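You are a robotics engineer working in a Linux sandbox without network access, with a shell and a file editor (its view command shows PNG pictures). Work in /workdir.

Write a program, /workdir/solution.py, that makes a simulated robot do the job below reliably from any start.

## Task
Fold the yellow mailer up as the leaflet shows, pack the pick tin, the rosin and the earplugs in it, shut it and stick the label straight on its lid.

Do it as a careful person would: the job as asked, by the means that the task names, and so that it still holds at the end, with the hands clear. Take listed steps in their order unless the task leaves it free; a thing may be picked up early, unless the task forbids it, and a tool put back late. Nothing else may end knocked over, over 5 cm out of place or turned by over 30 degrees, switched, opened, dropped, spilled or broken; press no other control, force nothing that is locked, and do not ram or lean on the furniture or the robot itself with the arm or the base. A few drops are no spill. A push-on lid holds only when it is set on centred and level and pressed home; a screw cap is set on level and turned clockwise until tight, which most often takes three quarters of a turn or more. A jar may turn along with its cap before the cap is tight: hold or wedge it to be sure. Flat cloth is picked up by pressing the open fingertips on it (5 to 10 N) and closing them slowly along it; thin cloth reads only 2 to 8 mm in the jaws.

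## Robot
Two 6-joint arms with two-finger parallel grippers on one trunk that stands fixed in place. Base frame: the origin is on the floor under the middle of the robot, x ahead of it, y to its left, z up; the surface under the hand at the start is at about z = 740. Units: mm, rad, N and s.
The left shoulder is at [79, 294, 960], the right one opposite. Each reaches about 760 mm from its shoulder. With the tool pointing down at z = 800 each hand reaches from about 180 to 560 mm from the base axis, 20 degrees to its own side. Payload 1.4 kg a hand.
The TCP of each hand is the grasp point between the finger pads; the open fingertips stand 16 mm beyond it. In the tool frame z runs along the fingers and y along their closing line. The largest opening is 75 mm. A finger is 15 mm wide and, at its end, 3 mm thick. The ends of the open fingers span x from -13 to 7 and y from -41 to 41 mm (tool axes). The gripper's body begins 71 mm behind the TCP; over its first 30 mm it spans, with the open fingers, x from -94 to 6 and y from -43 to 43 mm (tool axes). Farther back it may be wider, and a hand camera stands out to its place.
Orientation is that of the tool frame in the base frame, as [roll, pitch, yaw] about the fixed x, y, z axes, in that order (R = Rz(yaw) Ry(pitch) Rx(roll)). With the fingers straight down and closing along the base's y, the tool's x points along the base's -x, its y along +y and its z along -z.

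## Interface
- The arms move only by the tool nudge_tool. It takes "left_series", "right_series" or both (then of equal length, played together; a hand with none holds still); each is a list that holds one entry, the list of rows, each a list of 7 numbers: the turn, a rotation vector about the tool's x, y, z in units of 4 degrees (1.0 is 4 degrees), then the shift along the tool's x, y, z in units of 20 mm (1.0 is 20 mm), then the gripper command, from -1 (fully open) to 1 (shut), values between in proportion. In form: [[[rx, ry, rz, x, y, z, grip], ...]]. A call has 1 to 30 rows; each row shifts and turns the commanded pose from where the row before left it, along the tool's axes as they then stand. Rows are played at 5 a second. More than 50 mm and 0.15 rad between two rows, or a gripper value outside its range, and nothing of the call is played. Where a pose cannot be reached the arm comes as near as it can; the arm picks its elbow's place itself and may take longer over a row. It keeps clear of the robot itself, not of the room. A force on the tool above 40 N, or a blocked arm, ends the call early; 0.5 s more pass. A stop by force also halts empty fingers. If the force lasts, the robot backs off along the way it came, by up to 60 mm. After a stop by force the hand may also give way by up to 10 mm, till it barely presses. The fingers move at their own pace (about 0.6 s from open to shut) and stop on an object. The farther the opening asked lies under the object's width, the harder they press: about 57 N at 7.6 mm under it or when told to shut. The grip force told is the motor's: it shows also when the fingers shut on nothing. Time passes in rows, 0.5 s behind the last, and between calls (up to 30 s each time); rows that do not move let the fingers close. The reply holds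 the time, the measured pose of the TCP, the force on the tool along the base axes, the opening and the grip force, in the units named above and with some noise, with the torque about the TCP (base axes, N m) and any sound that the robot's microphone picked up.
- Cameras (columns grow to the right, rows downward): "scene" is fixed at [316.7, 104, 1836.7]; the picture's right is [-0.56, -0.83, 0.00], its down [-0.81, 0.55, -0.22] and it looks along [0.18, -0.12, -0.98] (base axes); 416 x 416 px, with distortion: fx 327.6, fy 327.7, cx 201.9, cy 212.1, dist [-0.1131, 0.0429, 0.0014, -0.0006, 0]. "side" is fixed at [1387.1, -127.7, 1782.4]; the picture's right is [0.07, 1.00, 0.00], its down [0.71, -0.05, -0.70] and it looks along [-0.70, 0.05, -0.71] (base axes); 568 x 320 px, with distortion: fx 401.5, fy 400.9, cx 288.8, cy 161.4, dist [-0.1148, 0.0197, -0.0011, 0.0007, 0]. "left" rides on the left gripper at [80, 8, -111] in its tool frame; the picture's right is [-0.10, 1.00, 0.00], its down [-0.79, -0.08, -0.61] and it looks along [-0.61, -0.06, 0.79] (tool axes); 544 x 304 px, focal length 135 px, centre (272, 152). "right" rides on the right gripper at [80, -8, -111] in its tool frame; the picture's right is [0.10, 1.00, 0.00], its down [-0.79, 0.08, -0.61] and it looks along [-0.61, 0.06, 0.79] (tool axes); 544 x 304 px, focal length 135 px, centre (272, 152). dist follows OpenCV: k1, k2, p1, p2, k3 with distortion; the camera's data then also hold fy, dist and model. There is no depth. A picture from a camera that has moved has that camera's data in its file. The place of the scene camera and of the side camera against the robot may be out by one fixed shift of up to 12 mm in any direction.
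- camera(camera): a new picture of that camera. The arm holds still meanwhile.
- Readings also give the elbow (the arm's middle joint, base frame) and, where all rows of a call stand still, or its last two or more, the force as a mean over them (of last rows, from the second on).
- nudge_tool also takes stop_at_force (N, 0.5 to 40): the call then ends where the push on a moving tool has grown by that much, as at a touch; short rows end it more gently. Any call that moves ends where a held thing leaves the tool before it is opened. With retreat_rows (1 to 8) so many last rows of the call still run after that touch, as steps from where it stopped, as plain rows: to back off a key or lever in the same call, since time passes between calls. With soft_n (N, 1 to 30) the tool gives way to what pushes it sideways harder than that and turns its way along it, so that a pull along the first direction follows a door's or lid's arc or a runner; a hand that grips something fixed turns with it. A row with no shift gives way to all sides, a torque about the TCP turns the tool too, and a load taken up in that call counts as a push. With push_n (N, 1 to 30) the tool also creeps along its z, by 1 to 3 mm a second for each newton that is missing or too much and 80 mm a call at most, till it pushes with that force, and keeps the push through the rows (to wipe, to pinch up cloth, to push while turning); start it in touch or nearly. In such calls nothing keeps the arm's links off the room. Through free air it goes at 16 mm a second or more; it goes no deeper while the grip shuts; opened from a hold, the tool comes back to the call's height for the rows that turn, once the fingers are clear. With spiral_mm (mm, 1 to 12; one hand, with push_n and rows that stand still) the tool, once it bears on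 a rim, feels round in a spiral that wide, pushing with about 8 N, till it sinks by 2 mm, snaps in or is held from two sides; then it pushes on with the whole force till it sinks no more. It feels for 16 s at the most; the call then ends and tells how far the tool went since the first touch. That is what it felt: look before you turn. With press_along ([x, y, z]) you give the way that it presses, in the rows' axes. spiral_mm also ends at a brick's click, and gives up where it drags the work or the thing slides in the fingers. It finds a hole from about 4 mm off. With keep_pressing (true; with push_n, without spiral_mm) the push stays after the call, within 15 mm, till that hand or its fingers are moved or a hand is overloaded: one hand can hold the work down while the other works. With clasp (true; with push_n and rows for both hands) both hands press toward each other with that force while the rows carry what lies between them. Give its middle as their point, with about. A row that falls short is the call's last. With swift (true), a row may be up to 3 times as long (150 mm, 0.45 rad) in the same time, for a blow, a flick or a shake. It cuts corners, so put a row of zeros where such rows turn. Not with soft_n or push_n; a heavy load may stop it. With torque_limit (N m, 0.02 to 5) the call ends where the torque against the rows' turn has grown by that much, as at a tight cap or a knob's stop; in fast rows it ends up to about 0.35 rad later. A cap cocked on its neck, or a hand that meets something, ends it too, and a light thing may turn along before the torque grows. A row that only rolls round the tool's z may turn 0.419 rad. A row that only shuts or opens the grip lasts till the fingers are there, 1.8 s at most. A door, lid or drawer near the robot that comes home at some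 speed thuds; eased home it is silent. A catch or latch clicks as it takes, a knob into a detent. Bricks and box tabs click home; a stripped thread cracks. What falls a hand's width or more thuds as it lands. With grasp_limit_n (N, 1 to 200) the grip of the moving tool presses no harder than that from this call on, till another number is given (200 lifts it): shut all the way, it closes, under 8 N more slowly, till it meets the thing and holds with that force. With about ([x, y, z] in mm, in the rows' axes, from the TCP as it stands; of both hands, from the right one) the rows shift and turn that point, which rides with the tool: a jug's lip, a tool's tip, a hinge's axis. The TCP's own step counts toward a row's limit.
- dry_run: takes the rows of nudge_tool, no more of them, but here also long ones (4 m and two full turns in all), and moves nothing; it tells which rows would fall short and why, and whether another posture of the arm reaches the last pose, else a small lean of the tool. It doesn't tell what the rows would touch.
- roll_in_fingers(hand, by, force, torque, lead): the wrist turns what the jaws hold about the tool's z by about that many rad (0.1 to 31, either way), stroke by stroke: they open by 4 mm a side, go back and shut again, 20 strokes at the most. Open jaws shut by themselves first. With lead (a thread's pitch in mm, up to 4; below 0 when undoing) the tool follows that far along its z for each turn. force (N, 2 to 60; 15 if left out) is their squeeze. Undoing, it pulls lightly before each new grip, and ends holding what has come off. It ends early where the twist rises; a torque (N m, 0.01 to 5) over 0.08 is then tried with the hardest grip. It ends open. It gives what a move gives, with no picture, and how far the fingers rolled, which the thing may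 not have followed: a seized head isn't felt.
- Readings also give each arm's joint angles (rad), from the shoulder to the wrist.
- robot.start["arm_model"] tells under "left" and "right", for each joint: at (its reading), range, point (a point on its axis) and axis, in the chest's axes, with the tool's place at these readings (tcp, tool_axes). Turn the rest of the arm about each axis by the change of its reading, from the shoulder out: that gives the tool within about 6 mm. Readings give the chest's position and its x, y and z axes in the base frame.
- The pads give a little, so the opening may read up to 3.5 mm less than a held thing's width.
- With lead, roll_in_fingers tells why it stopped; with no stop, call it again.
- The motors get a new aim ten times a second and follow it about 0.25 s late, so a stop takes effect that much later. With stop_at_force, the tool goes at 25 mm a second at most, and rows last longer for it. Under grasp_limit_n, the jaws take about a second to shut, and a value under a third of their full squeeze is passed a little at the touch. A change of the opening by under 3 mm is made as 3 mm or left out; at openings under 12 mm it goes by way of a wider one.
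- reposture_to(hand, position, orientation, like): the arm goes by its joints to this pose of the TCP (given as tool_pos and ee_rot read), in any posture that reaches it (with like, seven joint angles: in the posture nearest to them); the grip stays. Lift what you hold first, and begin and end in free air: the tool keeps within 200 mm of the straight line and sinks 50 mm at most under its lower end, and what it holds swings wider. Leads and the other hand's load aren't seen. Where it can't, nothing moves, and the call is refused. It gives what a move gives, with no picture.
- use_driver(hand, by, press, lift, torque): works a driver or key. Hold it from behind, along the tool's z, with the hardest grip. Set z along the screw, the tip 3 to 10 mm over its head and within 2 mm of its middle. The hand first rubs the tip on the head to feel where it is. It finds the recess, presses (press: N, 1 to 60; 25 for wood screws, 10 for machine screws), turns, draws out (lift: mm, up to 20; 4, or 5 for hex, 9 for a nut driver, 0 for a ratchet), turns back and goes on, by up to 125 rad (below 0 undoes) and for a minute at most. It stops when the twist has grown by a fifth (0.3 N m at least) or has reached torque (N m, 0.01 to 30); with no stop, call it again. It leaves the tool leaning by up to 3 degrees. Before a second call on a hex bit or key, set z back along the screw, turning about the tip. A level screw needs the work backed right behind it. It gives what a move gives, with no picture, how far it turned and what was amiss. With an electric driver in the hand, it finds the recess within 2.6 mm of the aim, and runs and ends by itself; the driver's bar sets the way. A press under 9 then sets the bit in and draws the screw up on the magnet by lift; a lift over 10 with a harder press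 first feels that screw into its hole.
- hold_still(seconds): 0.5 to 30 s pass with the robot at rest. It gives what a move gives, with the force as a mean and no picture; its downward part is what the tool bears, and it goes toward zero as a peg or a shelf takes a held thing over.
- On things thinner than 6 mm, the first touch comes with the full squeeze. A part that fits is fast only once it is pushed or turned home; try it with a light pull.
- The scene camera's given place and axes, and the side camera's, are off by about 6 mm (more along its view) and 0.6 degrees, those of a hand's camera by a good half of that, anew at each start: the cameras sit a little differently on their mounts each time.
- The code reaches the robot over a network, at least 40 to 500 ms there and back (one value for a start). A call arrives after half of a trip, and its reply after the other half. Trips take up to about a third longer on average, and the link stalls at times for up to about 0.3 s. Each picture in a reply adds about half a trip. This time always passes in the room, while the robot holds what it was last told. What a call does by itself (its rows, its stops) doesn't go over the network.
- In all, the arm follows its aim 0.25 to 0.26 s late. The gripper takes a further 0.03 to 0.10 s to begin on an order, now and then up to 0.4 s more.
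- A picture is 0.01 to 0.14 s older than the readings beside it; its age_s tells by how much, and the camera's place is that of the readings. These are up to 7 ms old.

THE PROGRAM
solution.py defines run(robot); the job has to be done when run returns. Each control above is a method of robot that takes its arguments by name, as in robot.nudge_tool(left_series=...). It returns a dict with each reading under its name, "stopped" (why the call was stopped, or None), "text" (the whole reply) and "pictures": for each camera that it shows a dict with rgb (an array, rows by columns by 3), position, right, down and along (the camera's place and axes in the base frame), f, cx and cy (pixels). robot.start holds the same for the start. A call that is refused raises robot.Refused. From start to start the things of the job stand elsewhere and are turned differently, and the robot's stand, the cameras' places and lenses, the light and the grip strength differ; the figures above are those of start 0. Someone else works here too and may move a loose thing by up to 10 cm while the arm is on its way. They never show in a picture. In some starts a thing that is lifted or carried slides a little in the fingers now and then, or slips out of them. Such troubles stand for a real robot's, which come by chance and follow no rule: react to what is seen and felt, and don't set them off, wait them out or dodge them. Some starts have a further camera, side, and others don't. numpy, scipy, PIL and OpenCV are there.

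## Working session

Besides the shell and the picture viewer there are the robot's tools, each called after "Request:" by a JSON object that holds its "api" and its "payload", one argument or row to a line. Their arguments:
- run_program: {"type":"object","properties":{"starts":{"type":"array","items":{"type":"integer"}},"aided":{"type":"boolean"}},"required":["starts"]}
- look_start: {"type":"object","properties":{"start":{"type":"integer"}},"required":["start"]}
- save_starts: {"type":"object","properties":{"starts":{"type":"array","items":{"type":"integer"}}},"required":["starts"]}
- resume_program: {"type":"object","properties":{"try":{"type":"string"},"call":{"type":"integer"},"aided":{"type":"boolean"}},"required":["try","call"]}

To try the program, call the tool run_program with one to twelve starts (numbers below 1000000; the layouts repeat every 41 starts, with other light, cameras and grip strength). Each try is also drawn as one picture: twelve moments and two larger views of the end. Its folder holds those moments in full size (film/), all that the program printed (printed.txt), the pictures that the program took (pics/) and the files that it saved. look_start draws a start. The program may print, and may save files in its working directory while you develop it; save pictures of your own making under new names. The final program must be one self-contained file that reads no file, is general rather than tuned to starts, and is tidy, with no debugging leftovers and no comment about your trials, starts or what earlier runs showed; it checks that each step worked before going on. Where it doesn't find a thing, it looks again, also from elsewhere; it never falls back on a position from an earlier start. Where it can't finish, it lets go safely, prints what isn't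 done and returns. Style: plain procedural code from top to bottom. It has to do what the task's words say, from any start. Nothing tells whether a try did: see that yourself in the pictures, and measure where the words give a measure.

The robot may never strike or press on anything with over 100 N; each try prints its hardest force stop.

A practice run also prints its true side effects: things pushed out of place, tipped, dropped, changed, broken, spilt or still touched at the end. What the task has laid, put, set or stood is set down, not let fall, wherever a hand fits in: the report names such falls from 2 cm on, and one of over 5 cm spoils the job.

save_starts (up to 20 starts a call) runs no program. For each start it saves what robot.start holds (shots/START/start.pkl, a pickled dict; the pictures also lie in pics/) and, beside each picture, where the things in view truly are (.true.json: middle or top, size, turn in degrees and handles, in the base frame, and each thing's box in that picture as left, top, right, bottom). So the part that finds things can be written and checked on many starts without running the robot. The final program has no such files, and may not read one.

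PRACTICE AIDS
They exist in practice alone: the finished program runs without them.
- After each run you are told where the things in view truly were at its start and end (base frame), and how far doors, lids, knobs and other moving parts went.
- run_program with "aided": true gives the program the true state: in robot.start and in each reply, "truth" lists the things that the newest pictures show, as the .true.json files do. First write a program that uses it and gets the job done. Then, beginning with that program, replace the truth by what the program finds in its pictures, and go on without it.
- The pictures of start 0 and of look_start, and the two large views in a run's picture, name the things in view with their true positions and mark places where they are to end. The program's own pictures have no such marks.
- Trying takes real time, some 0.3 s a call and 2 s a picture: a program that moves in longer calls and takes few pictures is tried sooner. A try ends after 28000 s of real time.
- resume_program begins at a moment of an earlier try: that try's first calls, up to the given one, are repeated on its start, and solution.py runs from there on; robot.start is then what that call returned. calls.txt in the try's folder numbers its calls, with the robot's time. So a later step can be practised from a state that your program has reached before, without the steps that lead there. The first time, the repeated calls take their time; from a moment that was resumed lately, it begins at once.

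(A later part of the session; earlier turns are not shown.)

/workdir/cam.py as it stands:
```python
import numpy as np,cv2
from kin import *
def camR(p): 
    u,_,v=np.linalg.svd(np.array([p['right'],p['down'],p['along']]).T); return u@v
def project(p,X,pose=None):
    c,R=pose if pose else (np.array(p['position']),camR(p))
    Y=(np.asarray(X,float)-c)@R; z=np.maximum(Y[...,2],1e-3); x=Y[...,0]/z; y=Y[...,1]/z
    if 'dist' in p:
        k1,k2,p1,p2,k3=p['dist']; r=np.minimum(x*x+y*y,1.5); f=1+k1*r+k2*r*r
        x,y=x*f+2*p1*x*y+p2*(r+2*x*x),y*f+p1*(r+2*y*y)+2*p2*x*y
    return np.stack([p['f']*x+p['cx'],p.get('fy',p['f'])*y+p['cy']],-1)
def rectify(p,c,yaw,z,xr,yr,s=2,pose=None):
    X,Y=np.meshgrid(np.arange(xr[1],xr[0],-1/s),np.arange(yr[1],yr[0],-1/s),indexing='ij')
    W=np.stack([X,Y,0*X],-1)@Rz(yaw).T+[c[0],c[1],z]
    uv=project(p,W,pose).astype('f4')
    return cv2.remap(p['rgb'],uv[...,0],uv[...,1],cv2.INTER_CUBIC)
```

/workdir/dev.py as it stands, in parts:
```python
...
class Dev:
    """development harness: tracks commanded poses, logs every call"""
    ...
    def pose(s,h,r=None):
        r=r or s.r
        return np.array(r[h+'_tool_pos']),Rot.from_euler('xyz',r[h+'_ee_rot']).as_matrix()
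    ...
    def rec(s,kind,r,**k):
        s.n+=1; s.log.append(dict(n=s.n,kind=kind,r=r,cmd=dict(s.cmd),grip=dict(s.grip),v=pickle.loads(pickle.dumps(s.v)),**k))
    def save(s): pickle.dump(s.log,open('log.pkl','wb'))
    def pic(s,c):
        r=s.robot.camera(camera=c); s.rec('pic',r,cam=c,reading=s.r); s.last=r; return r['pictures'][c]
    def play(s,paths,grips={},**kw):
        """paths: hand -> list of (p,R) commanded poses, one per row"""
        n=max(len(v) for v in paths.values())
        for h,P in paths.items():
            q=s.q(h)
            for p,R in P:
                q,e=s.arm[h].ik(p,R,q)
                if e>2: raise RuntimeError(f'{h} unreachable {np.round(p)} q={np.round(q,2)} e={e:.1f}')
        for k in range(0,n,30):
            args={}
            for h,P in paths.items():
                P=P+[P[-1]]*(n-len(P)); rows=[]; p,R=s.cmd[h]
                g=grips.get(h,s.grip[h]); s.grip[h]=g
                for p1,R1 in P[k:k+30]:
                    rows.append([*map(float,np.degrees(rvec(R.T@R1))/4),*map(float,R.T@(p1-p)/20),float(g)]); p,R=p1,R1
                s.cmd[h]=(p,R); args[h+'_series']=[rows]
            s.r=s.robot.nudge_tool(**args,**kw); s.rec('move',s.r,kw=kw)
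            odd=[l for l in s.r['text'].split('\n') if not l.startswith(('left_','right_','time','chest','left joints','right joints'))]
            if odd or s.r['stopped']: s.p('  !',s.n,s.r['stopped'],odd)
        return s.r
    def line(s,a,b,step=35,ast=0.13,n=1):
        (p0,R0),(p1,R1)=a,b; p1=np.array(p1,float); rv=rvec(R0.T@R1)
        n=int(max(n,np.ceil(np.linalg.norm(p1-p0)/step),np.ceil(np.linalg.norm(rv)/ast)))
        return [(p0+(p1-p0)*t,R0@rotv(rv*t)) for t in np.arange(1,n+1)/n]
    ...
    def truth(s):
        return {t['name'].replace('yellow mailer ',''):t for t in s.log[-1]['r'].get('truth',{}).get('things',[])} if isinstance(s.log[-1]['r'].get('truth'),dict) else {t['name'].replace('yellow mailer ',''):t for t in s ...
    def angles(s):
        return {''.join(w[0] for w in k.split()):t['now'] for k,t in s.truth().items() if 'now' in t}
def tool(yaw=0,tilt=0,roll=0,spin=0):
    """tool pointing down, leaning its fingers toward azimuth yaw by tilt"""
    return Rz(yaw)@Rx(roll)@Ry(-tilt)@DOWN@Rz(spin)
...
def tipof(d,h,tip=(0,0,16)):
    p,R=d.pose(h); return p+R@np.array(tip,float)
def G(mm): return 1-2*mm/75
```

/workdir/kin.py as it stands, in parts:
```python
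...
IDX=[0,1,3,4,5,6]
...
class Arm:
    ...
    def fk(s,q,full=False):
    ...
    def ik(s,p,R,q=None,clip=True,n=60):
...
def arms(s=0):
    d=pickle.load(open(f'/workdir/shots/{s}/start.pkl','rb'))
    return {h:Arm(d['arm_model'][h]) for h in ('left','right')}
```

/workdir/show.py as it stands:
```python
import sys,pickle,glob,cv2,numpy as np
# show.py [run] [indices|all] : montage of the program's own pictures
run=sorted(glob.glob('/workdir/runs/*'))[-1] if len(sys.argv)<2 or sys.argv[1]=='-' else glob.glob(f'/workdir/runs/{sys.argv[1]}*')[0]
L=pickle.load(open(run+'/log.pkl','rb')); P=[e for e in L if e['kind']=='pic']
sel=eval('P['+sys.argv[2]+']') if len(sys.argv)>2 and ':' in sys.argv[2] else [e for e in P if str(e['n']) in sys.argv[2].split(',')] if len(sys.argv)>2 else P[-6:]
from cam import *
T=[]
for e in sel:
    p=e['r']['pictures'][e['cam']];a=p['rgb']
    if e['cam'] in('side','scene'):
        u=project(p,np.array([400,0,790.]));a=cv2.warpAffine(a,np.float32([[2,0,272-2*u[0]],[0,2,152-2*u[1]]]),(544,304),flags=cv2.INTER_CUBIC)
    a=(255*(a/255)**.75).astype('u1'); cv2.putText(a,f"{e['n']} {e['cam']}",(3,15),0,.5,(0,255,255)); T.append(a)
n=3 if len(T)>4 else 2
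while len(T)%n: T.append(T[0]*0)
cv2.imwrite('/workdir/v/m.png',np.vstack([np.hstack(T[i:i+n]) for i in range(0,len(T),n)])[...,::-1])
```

```bash
cd /workdir; python3 - <<'E'
from dev import *
A=arms(0); np.set_printoptions(suppress=True,linewidth=170)
for run,h,rg in [('006_start2','right',range(3,11)),('007_start2','left',range(3,12)),('004_start2','left',range(4,22))]:
    L=pickle.load(open(f'runs/{run}/log.pkl','rb'))
    for e in L:
        if e['kind']!='move' or e['n'] not in rg: continue
        r=e['r']
        q,_=A[h].ik(np.array(r[h+'_tool_pos']),Rot.from_euler('xyz',r[h+'_ee_rot']).as_matrix(),np.array(r[h+'_joint angles'])[IDX])
        qc,er=A[h].ik(*e['cmd'][h],q); J=A[h].fk(q,True)[2]
        F=np.array(r.get(h+'_mean force',r[h+'_contact_force']));T=np.array(r[h+'_wrist_torque'])
        print(np.round((qc-q)*1000,1),np.round(-(J[:3].T@F/1000+J[3:].T@T),2),np.round(-(J[:3].T@F/1000-J[3:].T@T),2),T)
    print()
E
```

```text
[ -1.8   6.6  16.2 -14.   -2.   -6.7] [-0.15  0.37  0.23  0.05  0.06  0.03] [-0.05  0.42  0.28  0.09  0.01 -0.05] [-0.01  0.02  0.05]
[-1.3  7.3 13.2 -9.7 -1.4 -6.3] [-0.19  0.35  0.12 -0.03  0.03  0.02] [-0.15  0.38  0.15  0.01  0.1  -0.06] [-0.05 -0.01  0.02]
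[ -1.6   6.7  16.  -11.9  -1.6  -6.6] [-0.05  0.32  0.14 -0.02 -0.01  0.03] [-0.01  0.42  0.24  0.08  0.03 -0.03] [-0.05  0.03  0.02]
[ -1.6  17.9  17.3 -23.4  -1.5  -6.7] [-0.09  1.85  0.89  0.1   0.03 -0.01] [-0.09  1.91  0.96  0.16  0.06 -0.02] [-0.03  0.02  0.  ]
[ -1.9  30.4  17.2 -34.7  -3.   -7.8] [ 0.04  2.4   0.97 -0.03 -0.03 -0.  ] [ 0.02  2.58  1.15  0.14  0.04 -0.  ] [-0.07  0.06 -0.01]
[ -1.5  42.6  17.9 -47.6  -2.8  -7.4] [-0.09  2.95  0.85 -0.3   0.01 -0.02] [-0.13  3.22  1.12 -0.04  0.11 -0.02] [-0.11  0.09 -0.02]
[ -2.3  66.2  20.4 -73.7  -2.9  -7.3] [-0.04  4.85  1.37 -0.49  0.02 -0.02] [-0.06  5.18  1.71 -0.15  0.08 -0.02] [-0.11  0.13 -0.01]
[ -1.1  91.1  20.3 -99.5  -2.3  -7.9] [-0.13  6.59  1.47 -0.94  0.06 -0.04] [-0.15  6.99  1.87 -0.53  0.13 -0.04] [-0.13  0.16 -0.01]

[ -2.3   6.8  13.5 -17.5   5.3 -14.6] [ 0.11  0.24  0.04 -0.04 -0.11  0.06] [ 0.17  0.28  0.08 -0.   -0.22  0.01] [ 0.    0.05 -0.03]
[ -1.9   5.4  14.5 -19.7   6.4 -14.6] [ 0.09  0.19  0.05 -0.04 -0.11  0.07] [ 0.11  0.29  0.15  0.06 -0.15 -0.  ] [ 0.04  0.04 -0.01]
[ -2.7   7.   12.4 -19.7   6.2 -15.5] [ 0.04  0.45  0.27  0.07 -0.15  0.02] [ 0.    0.45  0.27  0.07 -0.18  0.07] [-0.01  0.02  0.02]
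[ -3.3  20.6  11.8 -31.4  -0.1 -11. ] [-0.46  1.23  0.12 -0.2  -0.32  0.07] [-0.48  1.34  0.23 -0.09 -0.45  0.06] [0.02 0.09 0.01]
[-11.1  29.3  10.2 -39.2 -24.6 -10.9] [-1.03  2.21  0.4  -0.19 -0.46  0.11] [-0.93  2.2   0.39 -0.2  -0.77  0.11] [-0.06  0.13 -0.05]
[-36.   18.8   1.1 -42.5 -25.9 -13.7] [-2.01  1.83 -0.17 -0.4  -0.01 -0.1 ] [-1.97  1.7  -0.3  -0.53 -0.3   0.02] [-0.12  0.11 -0.02]
[-54.8  27.4  -5.4 -69.7 -16.6 -15. ] [-3.44  2.82 -0.6  -0.88  0.09 -0.16] [-3.38  2.8  -0.62 -0.91 -0.43 -0.06] [-0.12  0.24 -0.03]
[ -73.    36.6   -7.  -108.    -6.7  -20.4] [-4.82  3.88 -0.75 -1.23  0.26 -0.23] [-4.66  3.85 -0.78 -1.26 -0.54 -0.14] [-0.18  0.35 -0.08]

[ 4.7  6.5 -1.3 -7.3 -8.2 -4.4] [ 0.06 -0.07 -0.77 -0.44 -0.05 -0.07] [-0.   -0.13 -0.83 -0.51  0.   -0.05] [-0.01 -0.03  0.03]
[ -6.1  15.2 -11.1   6.7  -9.    4.8] [-0.36 -0.85 -1.46 -1.37  0.06  0.21] [-0.32 -0.8  -1.41 -1.32  0.09  0.16] [ 0.03  0.01 -0.02]
[  4.3 -12.9  10.   -6.7   6.   -9.2] [-0.08  0.07  0.61  0.47  0.02 -0.01] [-0.12  0.08  0.63  0.48  0.01  0.02] [0.   0.01 0.02]
[ -2.4  15.9 -11.6   5.7  -6.3   6.8] [ 0.08 -0.17 -0.42 -0.33 -0.05  0.03] [ 0.16 -0.23 -0.49 -0.39 -0.01 -0.04] [ 0.01 -0.04 -0.04]
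[ 4.7 -7.6  1.3  1.   7.4  8.3] [ 0.13  0.26  0.91  0.67 -0.06 -0.08] [ 0.19  0.29  0.94  0.7  -0.09 -0.14] [ 0.    0.02 -0.03]
[ -3.   21.7 -21.1  11.6  -5.1   9.6] [-0.17 -0.52 -1.14 -0.88  0.01  0.18] [-0.13 -0.57 -1.19 -0.93  0.08  0.14] [ 0.02 -0.04 -0.02]
[  1.5  14.6 -14.8  11.   -6.4  -2.4] [-0.13 -0.53 -1.03 -0.76 -0.    0.1 ] [-0.17 -0.59 -1.09 -0.82  0.01  0.14] [ 0.   -0.03  0.02]
[  3.2 -15.7   5.9   6.   -5.8  -9.1] [ 0.24  0.27  0.81  0.58 -0.06  0.03] [ 0.18  0.25  0.79  0.56 -0.05  0.07] [ 0.   -0.01  0.03]
[  3.9 -17.9   5.   -1.8   8.6   8.1] [ 0.34 -0.14  0.53  0.38 -0.2   0.03] [ 0.38 -0.05  0.62  0.47 -0.22  0.03] [ 0.02  0.04 -0.02]
```

```bash
cd /workdir; python3 - <<'E'
from dev import *
from scipy.optimize import least_squares
A=arms(0); np.set_printoptions(suppress=True,linewidth=170)
D=[]
for run in ['004_start2','005_start2','006_start2','007_start2']:
    L=pickle.load(open(f'runs/{run}/log.pkl','rb'))
    for e in L:
        if e['kind']!='move' or e['r']['stopped']: continue
        r=e['r']
        for h in H:
            if run[:3]=='006' and h=='left': continue
            if run[:3]=='007' and e['n']>11: continue
            q,_=A[h].ik(np.array(r[h+'_tool_pos']),Rot.from_euler('xyz',r[h+'_ee_rot']).as_matrix(),np.array(r[h+'_joint angles'])[IDX])
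            qc,er=A[h].ik(*e['cmd'][h],q); J=A[h].fk(q,True)[2].copy(); J[:3]/=1000
            if h+'_mean force' in r: D.append((qc-q,J,np.array(r[h+'_mean force']),np.array(r[h+'_wrist_torque']),int(run[:3]),h))
K=np.array([80,80,80,10,10,10.])
for name,f in [('full',lambda J,t:np.linalg.solve(J.T,t)[:3]),('pos',lambda J,t:np.linalg.pinv(J[:3].T)@t)]+[(f'w{w}',lambda J,t,w=w:(np.linalg.solve(J@J.T+np.diag([0,0,0,w,w,w]),J@t))[:3]) for w in (.1,.3,1,3)]:
    res=lambda K:np.concatenate([f(J,K*dq)+F for dq,J,F,T,_,_ in D])
    o=least_squares(res,K); print(name,np.round(np.std(res(K)),2),np.round(o.x,1),np.round(np.std(o.fun),2))
E
```

```text
full 4.6 [ 46.7  53.   -9.   24.9 -19.3  -1.1] 1.25
pos 1.34 [67.1 64.1 70.5 21.3 38.  40.8] 1.12
w0.1 2.61 [ 51.2  53.9   6.4  28.8 -11.1   2.6] 1.06
w0.3 1.83 [52.2 49.1 23.6 39.9 26.2  4.6] 0.94
w1 1.44 [57.3 45.8 61.8 49.2 38.3  7.2] 0.95
w3 1.35 [63.9 58.4 69.9 30.  41.  18.3] 1.06
```

```bash
cd /workdir
cat >> dev.py <<'E'
KP=np.array([80,80,80,10,10,10.]); FR=np.array([4,14,14,10,7,8])*1e-3
def ffpath(d,h,poses,forces,tip,fr=1.):
    """command poses that give the wanted poses while the tip pushes with the wanted forces"""
    a=d.arm[h]; q=d.v.get('qd'+h); q=d.q(h) if q is None else q; sg=d.v.get('sg'+h,np.zeros(6)); out=[]
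    for (p,R),F in zip(poses,forces):
        q1,e=a.ik(p,R,q)
        if e>2: raise RuntimeError(f'{h} unreachable {np.round(p)} q={np.round(q1,2)}')
        sg=np.clip(sg+(q1-q)/0.004,-1,1); q=q1
        J=a.fk(q,True)[2]; F=np.array(F,float); tau=J[:3].T@F/1000+J[3:].T@np.cross(R@np.array(tip,float)/1000,F)
        out.append(a.fk(q+tau/KP+fr*FR*sg))
    d.v['qd'+h]=q; d.v['sg'+h]=sg
    return out
def mv(d,tg,grips={},step=30,still=0,**kw):
    """tg: hand -> list of (tip point,R,force,tip offset)"""
    P={}
    for h,W in tg.items():
        W=W if isinstance(W,list) else [W]
        last=d.v.get('w'+h); poses=[];Fs=[]
        for w in W:
            X,R,F,tip=np.array(w[0],float),w[1],np.array(w[2],float),np.array(w[3],float)
            p0,R0,F0=last if last else (*d.cmd[h],np.zeros(3))
            seg=d.line((p0+R0@tip,R0),(X,R),step,0.11,int(np.ceil(np.linalg.norm(F-F0)/4)) or 1)
            poses+=[(p-R1@tip,R1) for p,R1 in seg]; Fs+=[F0+(F-F0)*(i+1)/len(seg) for i in range(len(seg))]
            last=(*poses[-1],F)
        d.v['w'+h]=last; P[h]=ffpath(d,h,poses,Fs,tip)
    n=max(len(v) for v in P.values())
    return d.play({h:v+[v[-1]]*(n-len(v)+still) for h,v in P.items()},grips,**kw)
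Z3=(0,0,0); TIP=(-3,0,16)
E
cat > solution.py <<'E'
import sys; sys.path.insert(0,'/workdir')
from dev import *
def run(robot):
    d=Dev(robot)
    try:
        RR=tool(35,25); RL=tool(0,30,0,90); tp=(-3,-13,16)
        if (RL@[0,-1,0])[2]>0: tp=(-3,13,16)
        def rep(*a): d.p(*a,tipof(d,'left',tp),d.F('left'),d.angles().get('fw'),d.truth()['yellow mailer']['centre'])
        mv(d,{'left':((300,60,790),RL,Z3,tp),'right':((460,-70,790),RR,Z3,TIP)},grips={'left':G(20),'right':1},still=2); rep('hover')
        d.pic('side')
        mv(d,{'left':((300,60,748),RL,Z3,tp),'right':((460,-70,745),RR,(0,0,-15),TIP)},still=2); rep('low')
        mv(d,{'left':((300,60,741.5),RL,(0,0,-1),tp)},still=2); rep('touch')
        for x in (305,310,314):
            mv(d,{'left':((x,60,741.5),RL,(1,0,-1),tp)},still=1); rep(x)
        mv(d,{'left':((314,60,741.5),RL,(6,0,-1),tp)},still=2); rep('push')
        d.pic('left')
        for a in (0,3,6,10,15,20,30,45):
            c,s=np.cos(np.radians(a)),np.sin(np.radians(a))
            mv(d,{'left':((388-74*c,60,741.5+74*s),RL,(6*c+s,0,-6*s+c),tp)},still=1); rep(a)
            if a in(10,45): d.pic('left')
        d.pic('side');d.p(d.angles())
    finally: d.save()
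E
```

```text
(no output)
```

Request:
{"api": "run_program", "payload": {
  "starts": [2],
  "aided": true
}}

```text
start 2: the program ran to its end; ended at 23 s after 20 calls; force stops 1, the hardest at 40 N; side effects: none; picture: runs/008_start2/film.png
truly, at the start (base frame, mm): yellow mailer middle [447.0, -15.0, 741.0], turned -90.0 degrees; pick tin middle [381.0, 338.0, 748.0], turned -90.0 degrees; yellow mailer inside top [451.0, -15.0, 743.0], turned -90.0 degrees; rosin middle [581.0, 301.0, 748.0], turned -140.0 degrees; earplugs middle [485.0, 328.0, 748.0], turned -77.0 degrees; label middle [425.0, -364.0, 815.0], turned -97.0 degrees; yellow mailer left front ear middle [352.0, 111.0, 741.0], turned to -0.0 degrees (shut 90.0, open 0.0); yellow mailer left inner wall middle [446.0, 205.0, 741.0], turned to 0.0 degrees (shut 90.0, open 0.0); yellow mailer left wall top middle [446.0, 166.0, 741.0], turned to 0.0 degrees (shut 90.0, open 0.0); yellow mailer left outer wall middle [446.0, 125.0, 741.0], turned to -0.0 degrees (shut 90.0, open 0.0); yellow mailer right front ear middle [353.0, -142.0, 741.0], turned to -0.0 degrees (shut 90.0, open 0.0); yellow mailer front wall middle [351.0, -16.0, 741.0], turned to 0.0 degrees (shut 90.0, open 0.0); yellow mailer left back ear middle [541.0, 112.0, 741.0], turned to 0.0 degrees (shut 90.0, open 0.0); yellow mailer right outer wall middle [448.0, -156.0, 741.0], turned to -0.0 degrees (shut 90.0, open 0.0); yellow mailer right wall top middle [448.0, -196.0, 741.0], turned to 0.0 degrees (shut 90.0, open 0.0); yellow mailer right inner wall middle [448.0, -236.0, 741.0], turned to 0.0 degrees (shut 90.0, open 0.0)
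truly, at the end (base frame, mm): yellow mailer middle [447.0, -15.0, 742.0], turned -90.0 degrees; pick tin middle [381.0, 338.0, 748.0], turned -90.0 degrees; yellow mailer inside top [451.0, -15.0, 743.0], turned -90.0 degrees; rosin middle [581.0, 301.0, 748.0], turned -140.0 degrees; earplugs middle [485.0, 328.0, 748.0], turned -77.0 degrees; label middle [425.0, -364.0, 815.0], turned -97.0 degrees; yellow mailer right outer wall middle [448.0, -156.0, 742.0], turned to -0.0 degrees (shut 90.0, open 0.0); yellow mailer right front ear middle [353.0, -142.0, 742.0], turned to 0.0 degrees (shut 90.0, open 0.0); yellow mailer left front ear middle [352.0, 111.0, 741.0], turned to 0.0 degrees (shut 90.0, open 0.0); yellow mailer right wall top middle [448.0, -196.0, 742.0], turned to 0.0 degrees (shut 90.0, open 0.0); yellow mailer front wall middle [351.0, -16.0, 742.0], turned to 0.0 degrees (shut 90.0, open 0.0); yellow mailer right back ear middle [542.0, -141.0, 742.0], turned to 0.0 degrees (shut 90.0, open 0.0); yellow mailer back wall middle [543.0, -15.0, 742.0], turned to -0.0 degrees (shut 90.0, open 0.0); yellow mailer left outer wall middle [446.0, 125.0, 742.0], turned to 0.0 degrees (shut 90.0, open 0.0); yellow mailer right inner wall middle [448.0, -236.0, 742.0], turned to 0.0 degrees (shut 90.0, open 0.0); yellow mailer left wall top middle [446.0, 166.0, 742.0], turned to 0.0 degrees (shut 90.0, open 0.0)
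truly, parts that move: yellow mailer left front ear turns from 90 (shut) to 0 (open) degrees: -0 at the start, -0 to -0 on the way, 0 at the end; yellow mailer left inner wall turns from 90 (shut) to 0 (open) degrees: 0 at the start, 0 to 0 on the way, 0 at the end; yellow mailer left wall top turns from 90 (shut) to 0 (open) degrees: 0 at the start, 0 to 0 on the way, 0 at the end; yellow mailer left outer wall turns from 90 (shut) to 0 (open) degrees: -0 at the start, -0 to -0 on the way, 0 at the end; yellow mailer right front ear turns from 90 (shut) to 0 (open) degrees: -0 at the start, -0 to -0 on the way, 0 at the end; yellow mailer front wall turns from 90 (shut) to 0 (open) degrees: 0 at the start, 0 to 0 on the way, 0 at the end; yellow mailer left back ear turns from 90 (shut) to 0 (open) degrees: 0 at the start, 0 to 0 on the way, 0 at the end; yellow mailer right outer wall turns from 90 (shut) to 0 (open) degrees: -0 at the start, -0 to -0 on the way, -0 at the end
```

```bash
cd /workdir; cat $(ls -d runs/* | tail -1)/out.txt; python3 show.py - 1:
```

```text
hover [297.8, 62.5, 787.0] [0.2, -0.1, 0.6] 0.0 [447.0, -15.0, 741.0]
  ! 3 stopped in row 4 (right hand): the force on the tool passed its limit at 40 N (the readings are from after the stop); the commanded pose is now the measured one ['stops so far: 1, the hardest at 40 N', 'stopped in row 4 (right hand): the force on the tool passed its limit at 40 N (the readings are from after the stop); the commanded pose is now the measured one']
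low [296.0, 65.7, 747.0] [-0.2, -1.3, -0.9] 0.0 [447.0, -15.0, 742.0]
  ! 4 None ['stops so far: 1, the hardest at 40 N']
touch [296.9, 62.3, 746.5] [0.1, 0.0, 0.9] 0.0 [447.0, -15.0, 742.0]
  ! 5 None ['stops so far: 1, the hardest at 40 N']
305 [308.8, 53.9, 749.6] [-2.1, 0.9, 0.0] 0.0 [447.0, -15.0, 742.0]
  ! 6 None ['stops so far: 1, the hardest at 40 N']
310 [314.5, 53.1, 750.0] [-1.6, 1.1, 0.4] 0.0 [447.0, -15.0, 742.0]
  ! 7 None ['stops so far: 1, the hardest at 40 N']
314 [318.1, 54.5, 749.9] [-0.5, 1.7, 0.9] 0.0 [447.0, -15.0, 742.0]
  ! 8 None ['stops so far: 1, the hardest at 40 N']
push [339.0, 46.6, 759.7] [-0.5, 0.3, -0.1] 0.0 [447.0, -15.0, 742.0]
  ! 10 None ['stops so far: 1, the hardest at 40 N']
0 [343.2, 46.1, 762.8] [-0.3, 1.0, -1.3] 0.0 [447.0, -15.0, 742.0]
  ! 11 None ['stops so far: 1, the hardest at 40 N']
3 [344.1, 45.5, 770.0] [-1.0, 0.1, -2.1] 0.0 [447.0, -15.0, 742.0]
  ! 12 None ['stops so far: 1, the hardest at 40 N']
6 [344.4, 45.3, 775.2] [0.1, 0.8, -1.1] 0.0 [447.0, -15.0, 742.0]
  ! 13 None ['stops so far: 1, the hardest at 40 N']
10 [344.3, 46.6, 779.4] [-0.9, 0.3, -1.0] 0.0 [447.0, -15.0, 742.0]
  ! 15 None ['stops so far: 1, the hardest at 40 N']
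15 [344.3, 47.2, 785.3] [-0.6, 1.4, -0.6] 0.0 [447.0, -15.0, 742.0]
  ! 16 None ['stops so far: 1, the hardest at 40 N']
20 [344.8, 48.4, 789.0] [-0.9, 1.1, -1.7] 0.0 [447.0, -15.0, 742.0]
  ! 17 None ['stops so far: 1, the hardest at 40 N']
30 [346.1, 51.1, 797.5] [0.4, 0.5, -1.9] 0.0 [447.0, -15.0, 742.0]
  ! 18 None ['stops so far: 1, the hardest at 40 N']
45 [351.1, 53.9, 807.5] [-1.0, -0.1, -0.7] 0.0 [447.0, -15.0, 742.0]
{'row': -0.0, 'rfe': 0.0, 'lfe': 0.0, 'rwt': 0.0, 'fw': 0.0, 'rbe': 0.0, 'bw': -0.0, 'low': 0.0, 'riw': 0.0, 'lwt': 0.0}
```

View /workdir/v/m.png

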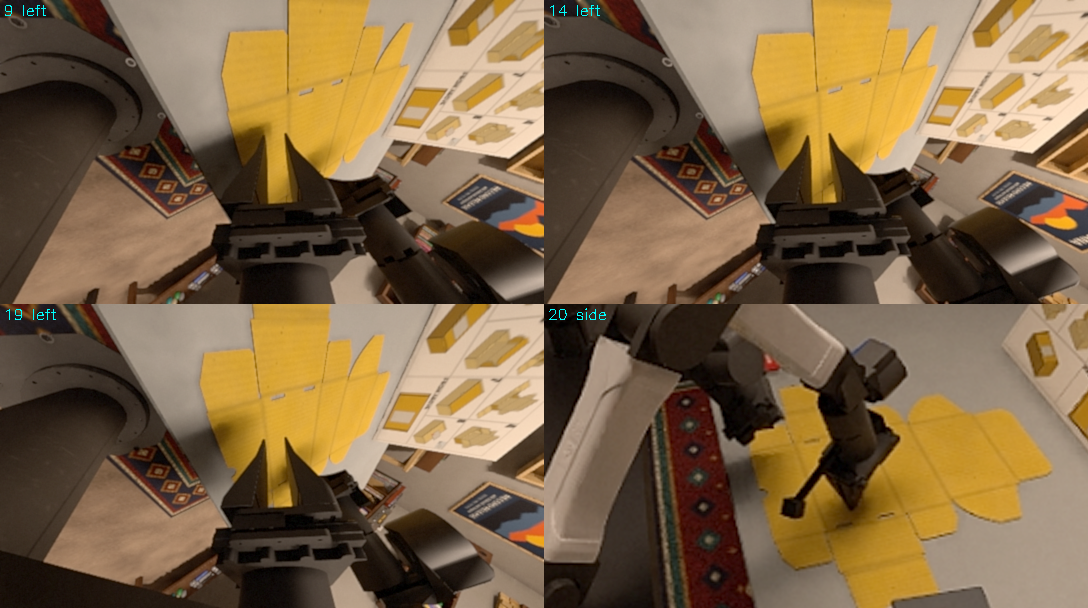

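```bash
cd /workdir; python3 - <<'E'
s=open('dev.py').read()
s=s.replace("""            s.r=s.robot.nudge_tool(**args,**kw); s.rec('move',s.r,kw=kw)
""","""            s.r=s.robot.nudge_tool(**args,**kw)
            if s.r['stopped']:
                for h in paths: s.cmd[h]=s.pose(h); [s.v.pop(k+h,0) for k in ('w','qd','sg')]
            s.rec('move',s.r,kw=kw)
""").replace("'chest','left joints'","'chest','stops so','stopped in','left joints'")
open('dev.py','w').write(s)
E
cat > solution.py <<'E'
import sys; sys.path.insert(0,'/workdir')
from dev import *
def run(robot):
    d=Dev(robot)
    try:
        RR=tool(35,25)
        mv(d,{'right':((460,-70,790),RR,Z3,TIP)},grips={'right':1},still=2)
        mv(d,{'right':[((460,-70,746),RR,Z3,TIP),((460,-70,745),RR,(0,0,-15),TIP)]},step=8,still=1); d.p(tipof(d,'right'),d.F('right'))
        for tilt in (30,0,45):
            RL=tool(0,tilt,0,90); tp=(-3,-13,16)
            if (tool(0,20,0,90)@[0,-1,0])[2]>0: tp=(-3,13,16)
            def rep(*a): d.p(*a,tipof(d,'left',tp),d.F('left'),d.angles().get('fw'),d.truth()['yellow mailer']['centre'])
            mv(d,{'left':((300,60,770),RL,Z3,tp)},grips={'left':G(20)},still=2); rep('hover',tilt)
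            mv(d,{'left':((300,60,741.5),RL,(0,0,-2),tp)},step=6,still=2); rep('touch')
            for x in (305,310,314):
                mv(d,{'left':((x,60,741.5),RL,(2,0,-2.5),tp)},step=3,still=1); rep(x)
            mv(d,{'left':((314,60,741.5),RL,(4,0,-2),tp)},still=2); rep('push')
            mv(d,{'left':((314,60,741.5),RL,(6,0,-1),tp)},still=2); rep('push')
            d.pic('left')
            for a in (0,4,10,20):
                c,s=np.cos(np.radians(a)),np.sin(np.radians(a))
                mv(d,{'left':((388-74*c,60,741.5+74*s),RL,(5*c+s,0,-5*s+c),tp)},step=3,still=1); rep(a)
            d.pic('left')
            if d.angles()['fw']>3: break
            mv(d,{'left':((320,60,790),RL,Z3,tp)})
    finally: d.save()
E
```

```text
(no output)
```

Request:
{"api": "run_program", "payload": {
  "starts": [2],
  "aided": true
}}

```text
start 2: the program ran to its end; ended at 63 s after 44 calls; force stops 0; side effects: merch mailer is still touched; picture: runs/009_start2/film.png
truly, at the start (base frame, mm): yellow mailer middle [447.0, -15.0, 741.0], turned -90.0 degrees; pick tin middle [381.0, 338.0, 748.0], turned -90.0 degrees; yellow mailer inside top [451.0, -15.0, 743.0], turned -90.0 degrees; rosin middle [581.0, 301.0, 748.0], turned -140.0 degrees; earplugs middle [485.0, 328.0, 748.0], turned -77.0 degrees; label middle [425.0, -364.0, 815.0], turned -97.0 degrees; yellow mailer left front ear middle [352.0, 111.0, 741.0], turned to -0.0 degrees (shut 90.0, open 0.0); yellow mailer left inner wall middle [446.0, 205.0, 741.0], turned to 0.0 degrees (shut 90.0, open 0.0); yellow mailer left wall top middle [446.0, 166.0, 741.0], turned to 0.0 degrees (shut 90.0, open 0.0); yellow mailer left outer wall middle [446.0, 125.0, 741.0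], turned to -0.0 degrees (shut 90.0, open 0.0); yellow mailer right front ear middle [353.0, -142.0, 741.0], turned to -0.0 degrees (shut 90.0, open 0.0); yellow mailer front wall middle [351.0, -16.0, 741.0], turned to 0.0 degrees (shut 90.0, open 0.0); yellow mailer left back ear middle [541.0, 112.0, 741.0], turned to 0.0 degrees (shut 90.0, open 0.0); yellow mailer right outer wall middle [448.0, -156.0, 741.0], turned to -0.0 degrees (shut 90.0, open 0.0); yellow mailer right wall top middle [448.0, -196.0, 741.0], turned to 0.0 degrees (shut 90.0, open 0.0); yellow mailer right inner wall middle [448.0, -236.0, 741.0], turned to 0.0 degrees (shut 90.0, open 0.0)
truly, at the end (base frame, mm): yellow mailer middle [452.0, -15.0, 741.0], turned -92.0 degrees; pick tin middle [381.0, 338.0, 748.0], turned -90.0 degrees; yellow mailer inside top [456.0, -15.0, 743.0], turned -92.0 degrees; rosin middle [581.0, 301.0, 748.0], turned -140.0 degrees; earplugs middle [485.0, 328.0, 748.0], turned -77.0 degrees; label middle [425.0, -364.0, 815.0], turned -97.0 degrees; yellow mailer right outer wall middle [447.0, -155.0, 742.0], turned to 0.0 degrees (shut 90.0, open 0.0); yellow mailer left front ear middle [362.0, 115.0, 742.0], turned to 0.0 degrees (shut 90.0, open 0.0); yellow mailer right back ear middle [542.0, -145.0, 742.0], turned to 0.0 degrees (shut 90.0, open 0.0); yellow mailer back wall middle [548.0, -19.0, 741.0], turned to 0.0 degrees (shut 90.0, open 0.0); yellow mailer right front ear middle [353.0, -138.0, 742.0], turned to 0.0 degrees (shut 90.0, open 0.0); yellow mailer front wall middle [356.0, -11.0, 741.0], turned to 0.0 degrees (shut 90.0, open 0.0); yellow mailer right wall top middle [445.0, -196.0, 742.0], turned to -0.0 degrees (shut 90.0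, open 0.0); yellow mailer right inner wall middle [444.0, -235.0, 742.0], turned to -0.0 degrees (shut 90.0, open 0.0); yellow mailer left outer wall middle [457.0, 125.0, 741.0], turned to -0.0 degrees (shut 90.0, open 0.0); yellow mailer left wall top middle [459.0, 166.0, 741.0], turned to 0.0 degrees (shut 90.0, open 0.0)
truly, parts that move: yellow mailer left front ear turns from 90 (shut) to 0 (open) degrees: -0 at the start, -0 to -0 on the way, 0 at the end; yellow mailer left inner wall turns from 90 (shut) to 0 (open) degrees: 0 at the start, 0 to 0 on the way, 0 at the end; yellow mailer left wall top turns from 90 (shut) to 0 (open) degrees: 0 at the start, 0 to 0 on the way, 0 at the end; yellow mailer left outer wall turns from 90 (shut) to 0 (open) degrees: -0 at the start, -0 to -0 on the way, -0 at the end; yellow mailer right front ear turns from 90 (shut) to 0 (open) degrees: -0 at the start, -0 to -0 on the way, 0 at the end; yellow mailer front wall turns from 90 (shut) to 0 (open) degrees: 0 at the start, 0 to 0 on the way, 0 at the end; yellow mailer left back ear turns from 90 (shut) to 0 (open) degrees: 0 at the start, 0 to 0 on the way, 0 at the end; yellow mailer right outer wall turns from 90 (shut) to 0 (open) degrees: -0 at the start, -0 to -0 on the way, 0 at the end
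```

```bash
cd /workdir; cat $(ls -d runs/* | tail -1)/out.txt; python3 show.py
```

```text
[454.0, -74.7, 743.3] [-0.2, 0.5, 17.9]
hover 30 [299.6, 62.5, 768.1] [0.3, 0.1, 1.0] 0.0 [447.0, -15.0, 741.0]
touch [296.3, 65.5, 741.6] [-1.6, 0.5, 6.4] 0.0 [447.0, -15.0, 741.0]
305 [309.0, 60.1, 742.2] [-1.7, 2.0, 1.8] 0.0 [447.0, -15.0, 741.0]
310 [311.5, 58.5, 741.7] [-3.0, 1.2, 3.3] 0.0 [447.0, -15.0, 741.0]
314 [311.7, 58.6, 741.8] [-4.9, 0.9, 4.6] 0.0 [447.0, -15.0, 741.0]
push [314.7, 59.5, 742.3] [-4.5, 0.8, 3.0] 0.0 [449.0, -15.0, 741.0]
push [321.0, 56.7, 744.6] [-5.1, 1.2, 1.9] -0.0 [452.0, -15.0, 741.0]
0 [333.9, 51.3, 750.7] [-1.5, 0.4, 0.0] 0.0 [452.0, -15.0, 741.0]
4 [338.3, 49.3, 759.9] [-0.4, -0.4, -2.0] 0.0 [452.0, -15.0, 741.0]
10 [339.0, 50.3, 769.3] [0.3, 0.1, -1.5] 0.0 [452.0, -15.0, 741.0]
20 [340.1, 51.5, 779.7] [-0.3, -0.6, -1.1] 0.0 [452.0, -15.0, 741.0]
hover 0 [299.8, 59.3, 770.5] [-1.7, 1.7, 0.6] 0.0 [452.0, -15.0, 741.0]
touch [297.1, 62.2, 743.3] [-0.6, 0.7, 6.2] -0.0 [452.0, -15.0, 741.0]
305 [302.6, 61.3, 743.8] [-3.8, 0.7, 4.4] -0.0 [452.0, -15.0, 741.0]
310 [307.3, 60.8, 743.8] [-3.1, 1.7, 2.9] -0.0 [452.0, -15.0, 741.0]
314 [311.2, 60.2, 743.7] [-3.5, 2.1, 3.6] -0.0 [452.0, -15.0, 741.0]
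  ! 22 None ['left hand out of reach, approached as far as the arm can: row 1 (row 1: the arm would meet the other arm; short by 15.0 mm and 0.052 rad)']
push [311.7, 60.1, 743.7] [-4.1, 0.8, 2.2] -0.0 [452.0, -15.0, 741.0]
  ! 23 None ['left hand out of reach, approached as far as the arm can: row 1 (row 1: the arm would meet the other arm; short by 15.0 mm and 0.052 rad)']
push [312.1, 59.8, 743.4] [-3.1, 1.3, 3.0] -0.0 [452.0, -15.0, 741.0]
0 [314.4, 58.2, 743.6] [-1.5, 1.0, 0.9] 0.0 [452.0, -15.0, 741.0]
  ! 26 None ['left hand out of reach, approached as far as the arm can: row 1 (row 1: the arm would meet the other arm; short by 11.0 mm and 0.017 rad)']
4 [314.5, 58.1, 743.6] [-1.7, 0.8, 1.3] 0.0 [452.0, -15.0, 741.0]
10 [314.7, 58.0, 743.6] [-2.4, 1.0, -0.3] 0.0 [452.0, -15.0, 741.0]
20 [314.8, 58.0, 743.6] [-1.3, 1.0, 0.9] 0.0 [452.0, -15.0, 741.0]
  ! 31 None ["left hand out of reach, approached as far as the arm can: row 8 (row 8: the arm would meet the robot's body; short by 5.0 mm and 0.087 rad)"]
hover 45 [263.3, 71.7, 740.0] [0.5, 0.2, 0.9] 0.0 [452.0, -15.0, 741.0]
  ! 32 None ["left hand out of reach, approached as far as the arm can: row 1 (row 1: the arm would meet the robot's body; short by 7.0 mm and 0.0 rad)"]
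touch [263.2, 71.7, 739.9] [0.1, 0.2, 0.7] 0.0 [452.0, -15.0, 741.0]
305 [267.0, 72.2, 738.8] [-4.5, 1.7, 4.5] 0.0 [452.0, -15.0, 741.0]
310 [267.4, 72.5, 738.7] [-7.7, 1.8, 6.4] 0.0 [452.0, -15.0, 741.0]
314 [267.6, 72.6, 738.5] [-9.5, 1.0, 9.1] 0.0 [452.0, -15.0, 741.0]
push [268.3, 72.8, 738.8] [-12.5, -0.3, 9.4] 0.0 [452.0, -15.0, 741.0]
push [269.0, 72.8, 739.0] [-14.0, 0.7, 7.5] 0.0 [452.0, -15.0, 741.0]
0 [269.1, 72.7, 739.2] [-13.3, 1.2, 6.6] 0.0 [452.0, -15.0, 741.0]
4 [269.2, 72.5, 739.9] [-9.0, -1.3, -2.3] 0.0 [452.0, -15.0, 741.0]
10 [269.3, 72.1, 740.4] [-8.3, 0.5, -6.0] 0.0 [452.0, -15.0, 741.0]
20 [306.9, 60.4, 772.8] [-0.5, -0.6, -0.5] 0.0 [452.0, -15.0, 741.0]
```

```bash
cd /workdir
python3 - <<'E'
s=open('dev.py').read()
s=s.replace("""            s.rec('move',s.r,kw=kw)
""","""            s.rec('move',s.r,kw=kw)
            if 'out of reach' in s.r['text']: raise RuntimeError([l for l in s.r['text'].split('\\n') if 'out of reach' in l])
""")
open('dev.py','w').write(s)
E
cat > solution.py <<'E'
import sys; sys.path.insert(0,'/workdir')
from dev import *
def run(robot):
    d=Dev(robot)
    try:
        RR=tool(60,25); HP=np.array([447,-70,0])
        mv(d,{'right':(HP+[0,0,790],RR,Z3,TIP)},still=2)
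        mv(d,{'right':[(HP+[0,0,746],RR,Z3,TIP),(HP+[0,0,745],RR,(0,3,-20),TIP)]},step=8,still=1); d.p(tipof(d,'right'),d.F('right'))
        for tilt,P in ((20,5),(20,9),(5,9),(40,9)):
            RL=tool(0,0,-tilt); tp=(-3,13,16)
            def rep(*a): d.p(*a,tipof(d,'left',tp),d.F('left'),[d.angles().get(k) for k in('low','lwt','liw')],d.truth()['yellow mailer']['centre'])
            y0=d.truth()['yellow mailer']['centre'][1]+257
            mv(d,{'left':((447,y0+14,770),RL,Z3,tp)},grips={'left':G(20)},still=2); rep('hover',tilt,P)
            mv(d,{'left':((447,y0+14,742),RL,(0,0,-2),tp)},step=6,still=2); rep('touch'); z0=tipof(d,'left',tp)[2]
            mv(d,{'left':((447,y0+2,z0),RL,(0,-2,-2.5),tp)},step=3,still=1); rep('slide')
            mv(d,{'left':((447,y0+2,z0),RL,(0,-4,-2.5),tp)},step=3,still=1); rep('slide')
            X=tipof(d,'left',tp)
            mv(d,{'left':(X,RL,(0,-P,-2),tp)},still=2); rep('push')
            d.pic('left')
            for z,fz in ((0,0),(0,1.5),(3,2),(8,2),(15,2)):
                mv(d,{'left':(X+[0,-z*z/150,z],RL,(0,-P,fz),tp)},step=3,still=1); rep(z)
            d.pic('left')
            if d.angles()['liw']>3: break
            mv(d,{'left':((447,y0,790),RL,Z3,tp)})
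    finally: d.save()
E
```

```text
(no output)
```

Request:
{"api": "run_program", "payload": {
  "starts": [2],
  "aided": true
}}

```text
start 2: the program ran to its end; ended at 24 s after 14 calls; force stops 0; side effects: merch mailer is still touched; merch mailer left inner is still touched; picture: runs/010_start2/film.png
truly, at the start (base frame, mm): yellow mailer middle [447.0, -15.0, 741.0], turned -90.0 degrees; pick tin middle [381.0, 338.0, 748.0], turned -90.0 degrees; yellow mailer inside top [451.0, -15.0, 743.0], turned -90.0 degrees; rosin middle [581.0, 301.0, 748.0], turned -140.0 degrees; earplugs middle [485.0, 328.0, 748.0], turned -77.0 degrees; label middle [425.0, -364.0, 815.0], turned -97.0 degrees; yellow mailer left front ear middle [352.0, 111.0, 741.0], turned to -0.0 degrees (shut 90.0, open 0.0); yellow mailer left inner wall middle [446.0, 205.0, 741.0], turned to 0.0 degrees (shut 90.0, open 0.0); yellow mailer left wall top middle [446.0, 166.0, 741.0], turned to 0.0 degrees (shut 90.0, open 0.0); yellow mailer left outer wall middle [446.0, 125.0, 741.0], turned to -0.0 degrees (shut 90.0, open 0.0); yellow mailer right front ear middle [353.0, -142.0, 741.0], turned to -0.0 degrees (shut 90.0, open 0.0); yellow mailer front wall middle [351.0, -16.0, 741.0], turned to 0.0 degrees (shut 90.0, open 0.0); yellow mailer left back ear middle [541.0, 112.0, 741.0], turned to 0.0 degrees (shut 90.0, open 0.0); yellow mailer right outer wall middle [448.0, -156.0, 741.0], turned to -0.0 degrees (shut 90.0, open 0.0); yellow mailer right wall top middle [448.0, -196.0, 741.0], turned to 0.0 degrees (shut 90.0, open 0.0); yellow mailer right inner wall middle [448.0, -236.0, 741.0], turned to 0.0 degrees (shut 90.0, open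 0.0)
truly, at the end (base frame, mm): yellow mailer middle [447.0, -15.0, 741.0], turned -90.0 degrees; pick tin middle [381.0, 338.0, 748.0], turned -90.0 degrees; yellow mailer inside top [451.0, -15.0, 743.0], turned -90.0 degrees; rosin middle [581.0, 301.0, 748.0], turned -140.0 degrees; earplugs middle [485.0, 328.0, 748.0], turned -77.0 degrees; label middle [425.0, -364.0, 815.0], turned -97.0 degrees; yellow mailer left inner wall middle [446.0, 205.0, 753.0], turned to 4.5 degrees (shut 90.0, open 0.0); yellow mailer right outer wall middle [448.0, -156.0, 741.0], turned to 0.0 degrees (shut 90.0, open 0.0); yellow mailer left wall top middle [446.0, 166.0, 745.0], turned to 4.7 degrees (shut 90.0, open 0.0); yellow mailer right front ear middle [353.0, -142.0, 741.0], turned to 0.0 degrees (shut 90.0, open 0.0); yellow mailer front wall middle [351.0, -16.0, 741.0], turned to 0.0 degrees (shut 90.0, open 0.0); yellow mailer left outer wall middle [446.0, 125.0, 743.0], turned to 2.7 degrees (shut 90.0, open 0.0); yellow mailer right wall top middle [448.0, -196.0, 741.0], turned to -0.0 degrees (shut 90.0, open 0.0); yellow mailer right back ear middle [542.0, -141.0, 741.0], turned to 0.0 degrees (shut 90.0, open 0.0); yellow mailer back wall middle [543.0, -15.0, 741.0], turned to 0.0 degrees (shut 90.0, open 0.0); yellow mailer right inner wall middle [448.0, -236.0, 741.0], turned to -0.0 degrees (shut 90.0, open 0.0)
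truly, parts that move: yellow mailer left front ear turns from 90 (shut) to 0 (open) degrees: -0 at the start, -0 to -0 on the way, -0 at the end; yellow mailer left inner wall turns from 90 (shut) to 0 (open) degrees: 0 at the start, 0 to 4.5 on the way, 4.5 at the end; yellow mailer left wall top turns from 90 (shut) to 0 (open) degrees: 0 at the start, 0 to 4.7 on the way, 4.7 at the end; yellow mailer left outer wall turns from 90 (shut) to 0 (open) degrees: -0 at the start, -0 to 2.7 on the way, 2.7 at the end; yellow mailer right front ear turns from 90 (shut) to 0 (open) degrees: -0 at the start, -0 to -0 on the way, 0 at the end; yellow mailer front wall turns from 90 (shut) to 0 (open) degrees: 0 at the start, 0 to 0 on the way, 0 at the end; yellow mailer left back ear turns from 90 (shut) to 0 (open) degrees: 0 at the start, 0 to 0 on the way, 0 at the end; yellow mailer right outer wall turns from 90 (shut) to 0 (open) degrees: -0 at the start, -0 to -0 on the way, 0 at the end
```

```bash
cd /workdir; cat $(ls -d runs/* | tail -1)/out.txt; python3 show.py
```

```text
[439.8, -72.4, 742.8] [0.0, -2.2, 22.6]
hover 20 5 [449.5, 258.0, 768.9] [-2.8, -0.3, 0.3] [-0.0, 0.0, 0.0] [447.0, -15.0, 741.0]
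touch [444.2, 257.9, 739.5] [-0.4, 0.3, 5.0] [-0.0, 0.0, 0.0] [447.0, -15.0, 741.0]
slide [444.1, 253.7, 739.5] [-1.7, 6.0, 6.7] [-0.0, 0.0, 0.0] [447.0, -15.0, 741.0]
slide [444.8, 240.4, 739.5] [-2.0, 3.3, 7.5] [0.0, -0.0, -0.0] [447.0, -15.0, 741.0]
push [445.3, 239.5, 740.3] [2.5, 6.1, 2.9] [0.0, -0.0, -0.0] [447.0, -15.0, 741.0]
0 [445.2, 239.3, 740.6] [2.9, 5.6, 0.5] [0.0, -0.0, -0.0] [447.0, -15.0, 741.0]
0 [445.0, 239.4, 740.8] [1.7, 5.6, -1.6] [0.0, -0.0, -0.0] [447.0, -15.0, 741.0]
3 [444.6, 239.2, 744.7] [2.2, 6.2, -0.9] [1.3, 0.3, 0.1] [447.0, -15.0, 741.0]
8 [444.8, 239.0, 750.7] [0.9, 5.1, -1.2] [1.7, 2.0, 1.9] [447.0, -15.0, 741.0]
15 [445.3, 237.7, 759.9] [-0.8, 5.0, -1.2] [2.7, 4.7, 4.5] [447.0, -15.0, 741.0]
```

```bash
cd /workdir
cat > solution.py <<'E'
import sys; sys.path.insert(0,'/workdir')
from dev import *
def chain(d):
    a=np.radians(np.cumsum([d.angles()[k] for k in('low','lwt','liw')])); L=np.array([74,6.7,73])
    return np.array([447,-15+103.4+L@np.cos(a),741.5+L@np.sin(a)]),a[-1]
def run(robot):
    d=Dev(robot,('010_start2',14))
    try:
        d.pic('left')
        RL=tool(0,0,-20); tp=(-3,13,16)
        def rep(*a): d.p(*a,tipof(d,'left',tp),d.F('left'),[d.angles().get(k) for k in('low','lwt','liw')],chain(d)[0])
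        for i in range(4):
            E,a=chain(d); X=tipof(d,'left',tp); u=np.array([0,np.cos(a),np.sin(a)]); n=np.array([0,-np.sin(a),np.cos(a)])
            mv(d,{'left':(X+n*10,RL,-4*u+1.5*n,tp)},step=4,still=1); rep(i)
        d.pic('left')
        X=tipof(d,'left',tp)
        mv(d,{'left':(X+[0,25,0],RL,Z3,tp)},step=15,still=1); rep('rel')
        for i in range(3):
            mv(d,{'left':(X+[0,25,0],RL,Z3,tp)},still=15); rep('wait')
        d.pic('left')
    finally: d.save()
E
```

```text
(no output)
```

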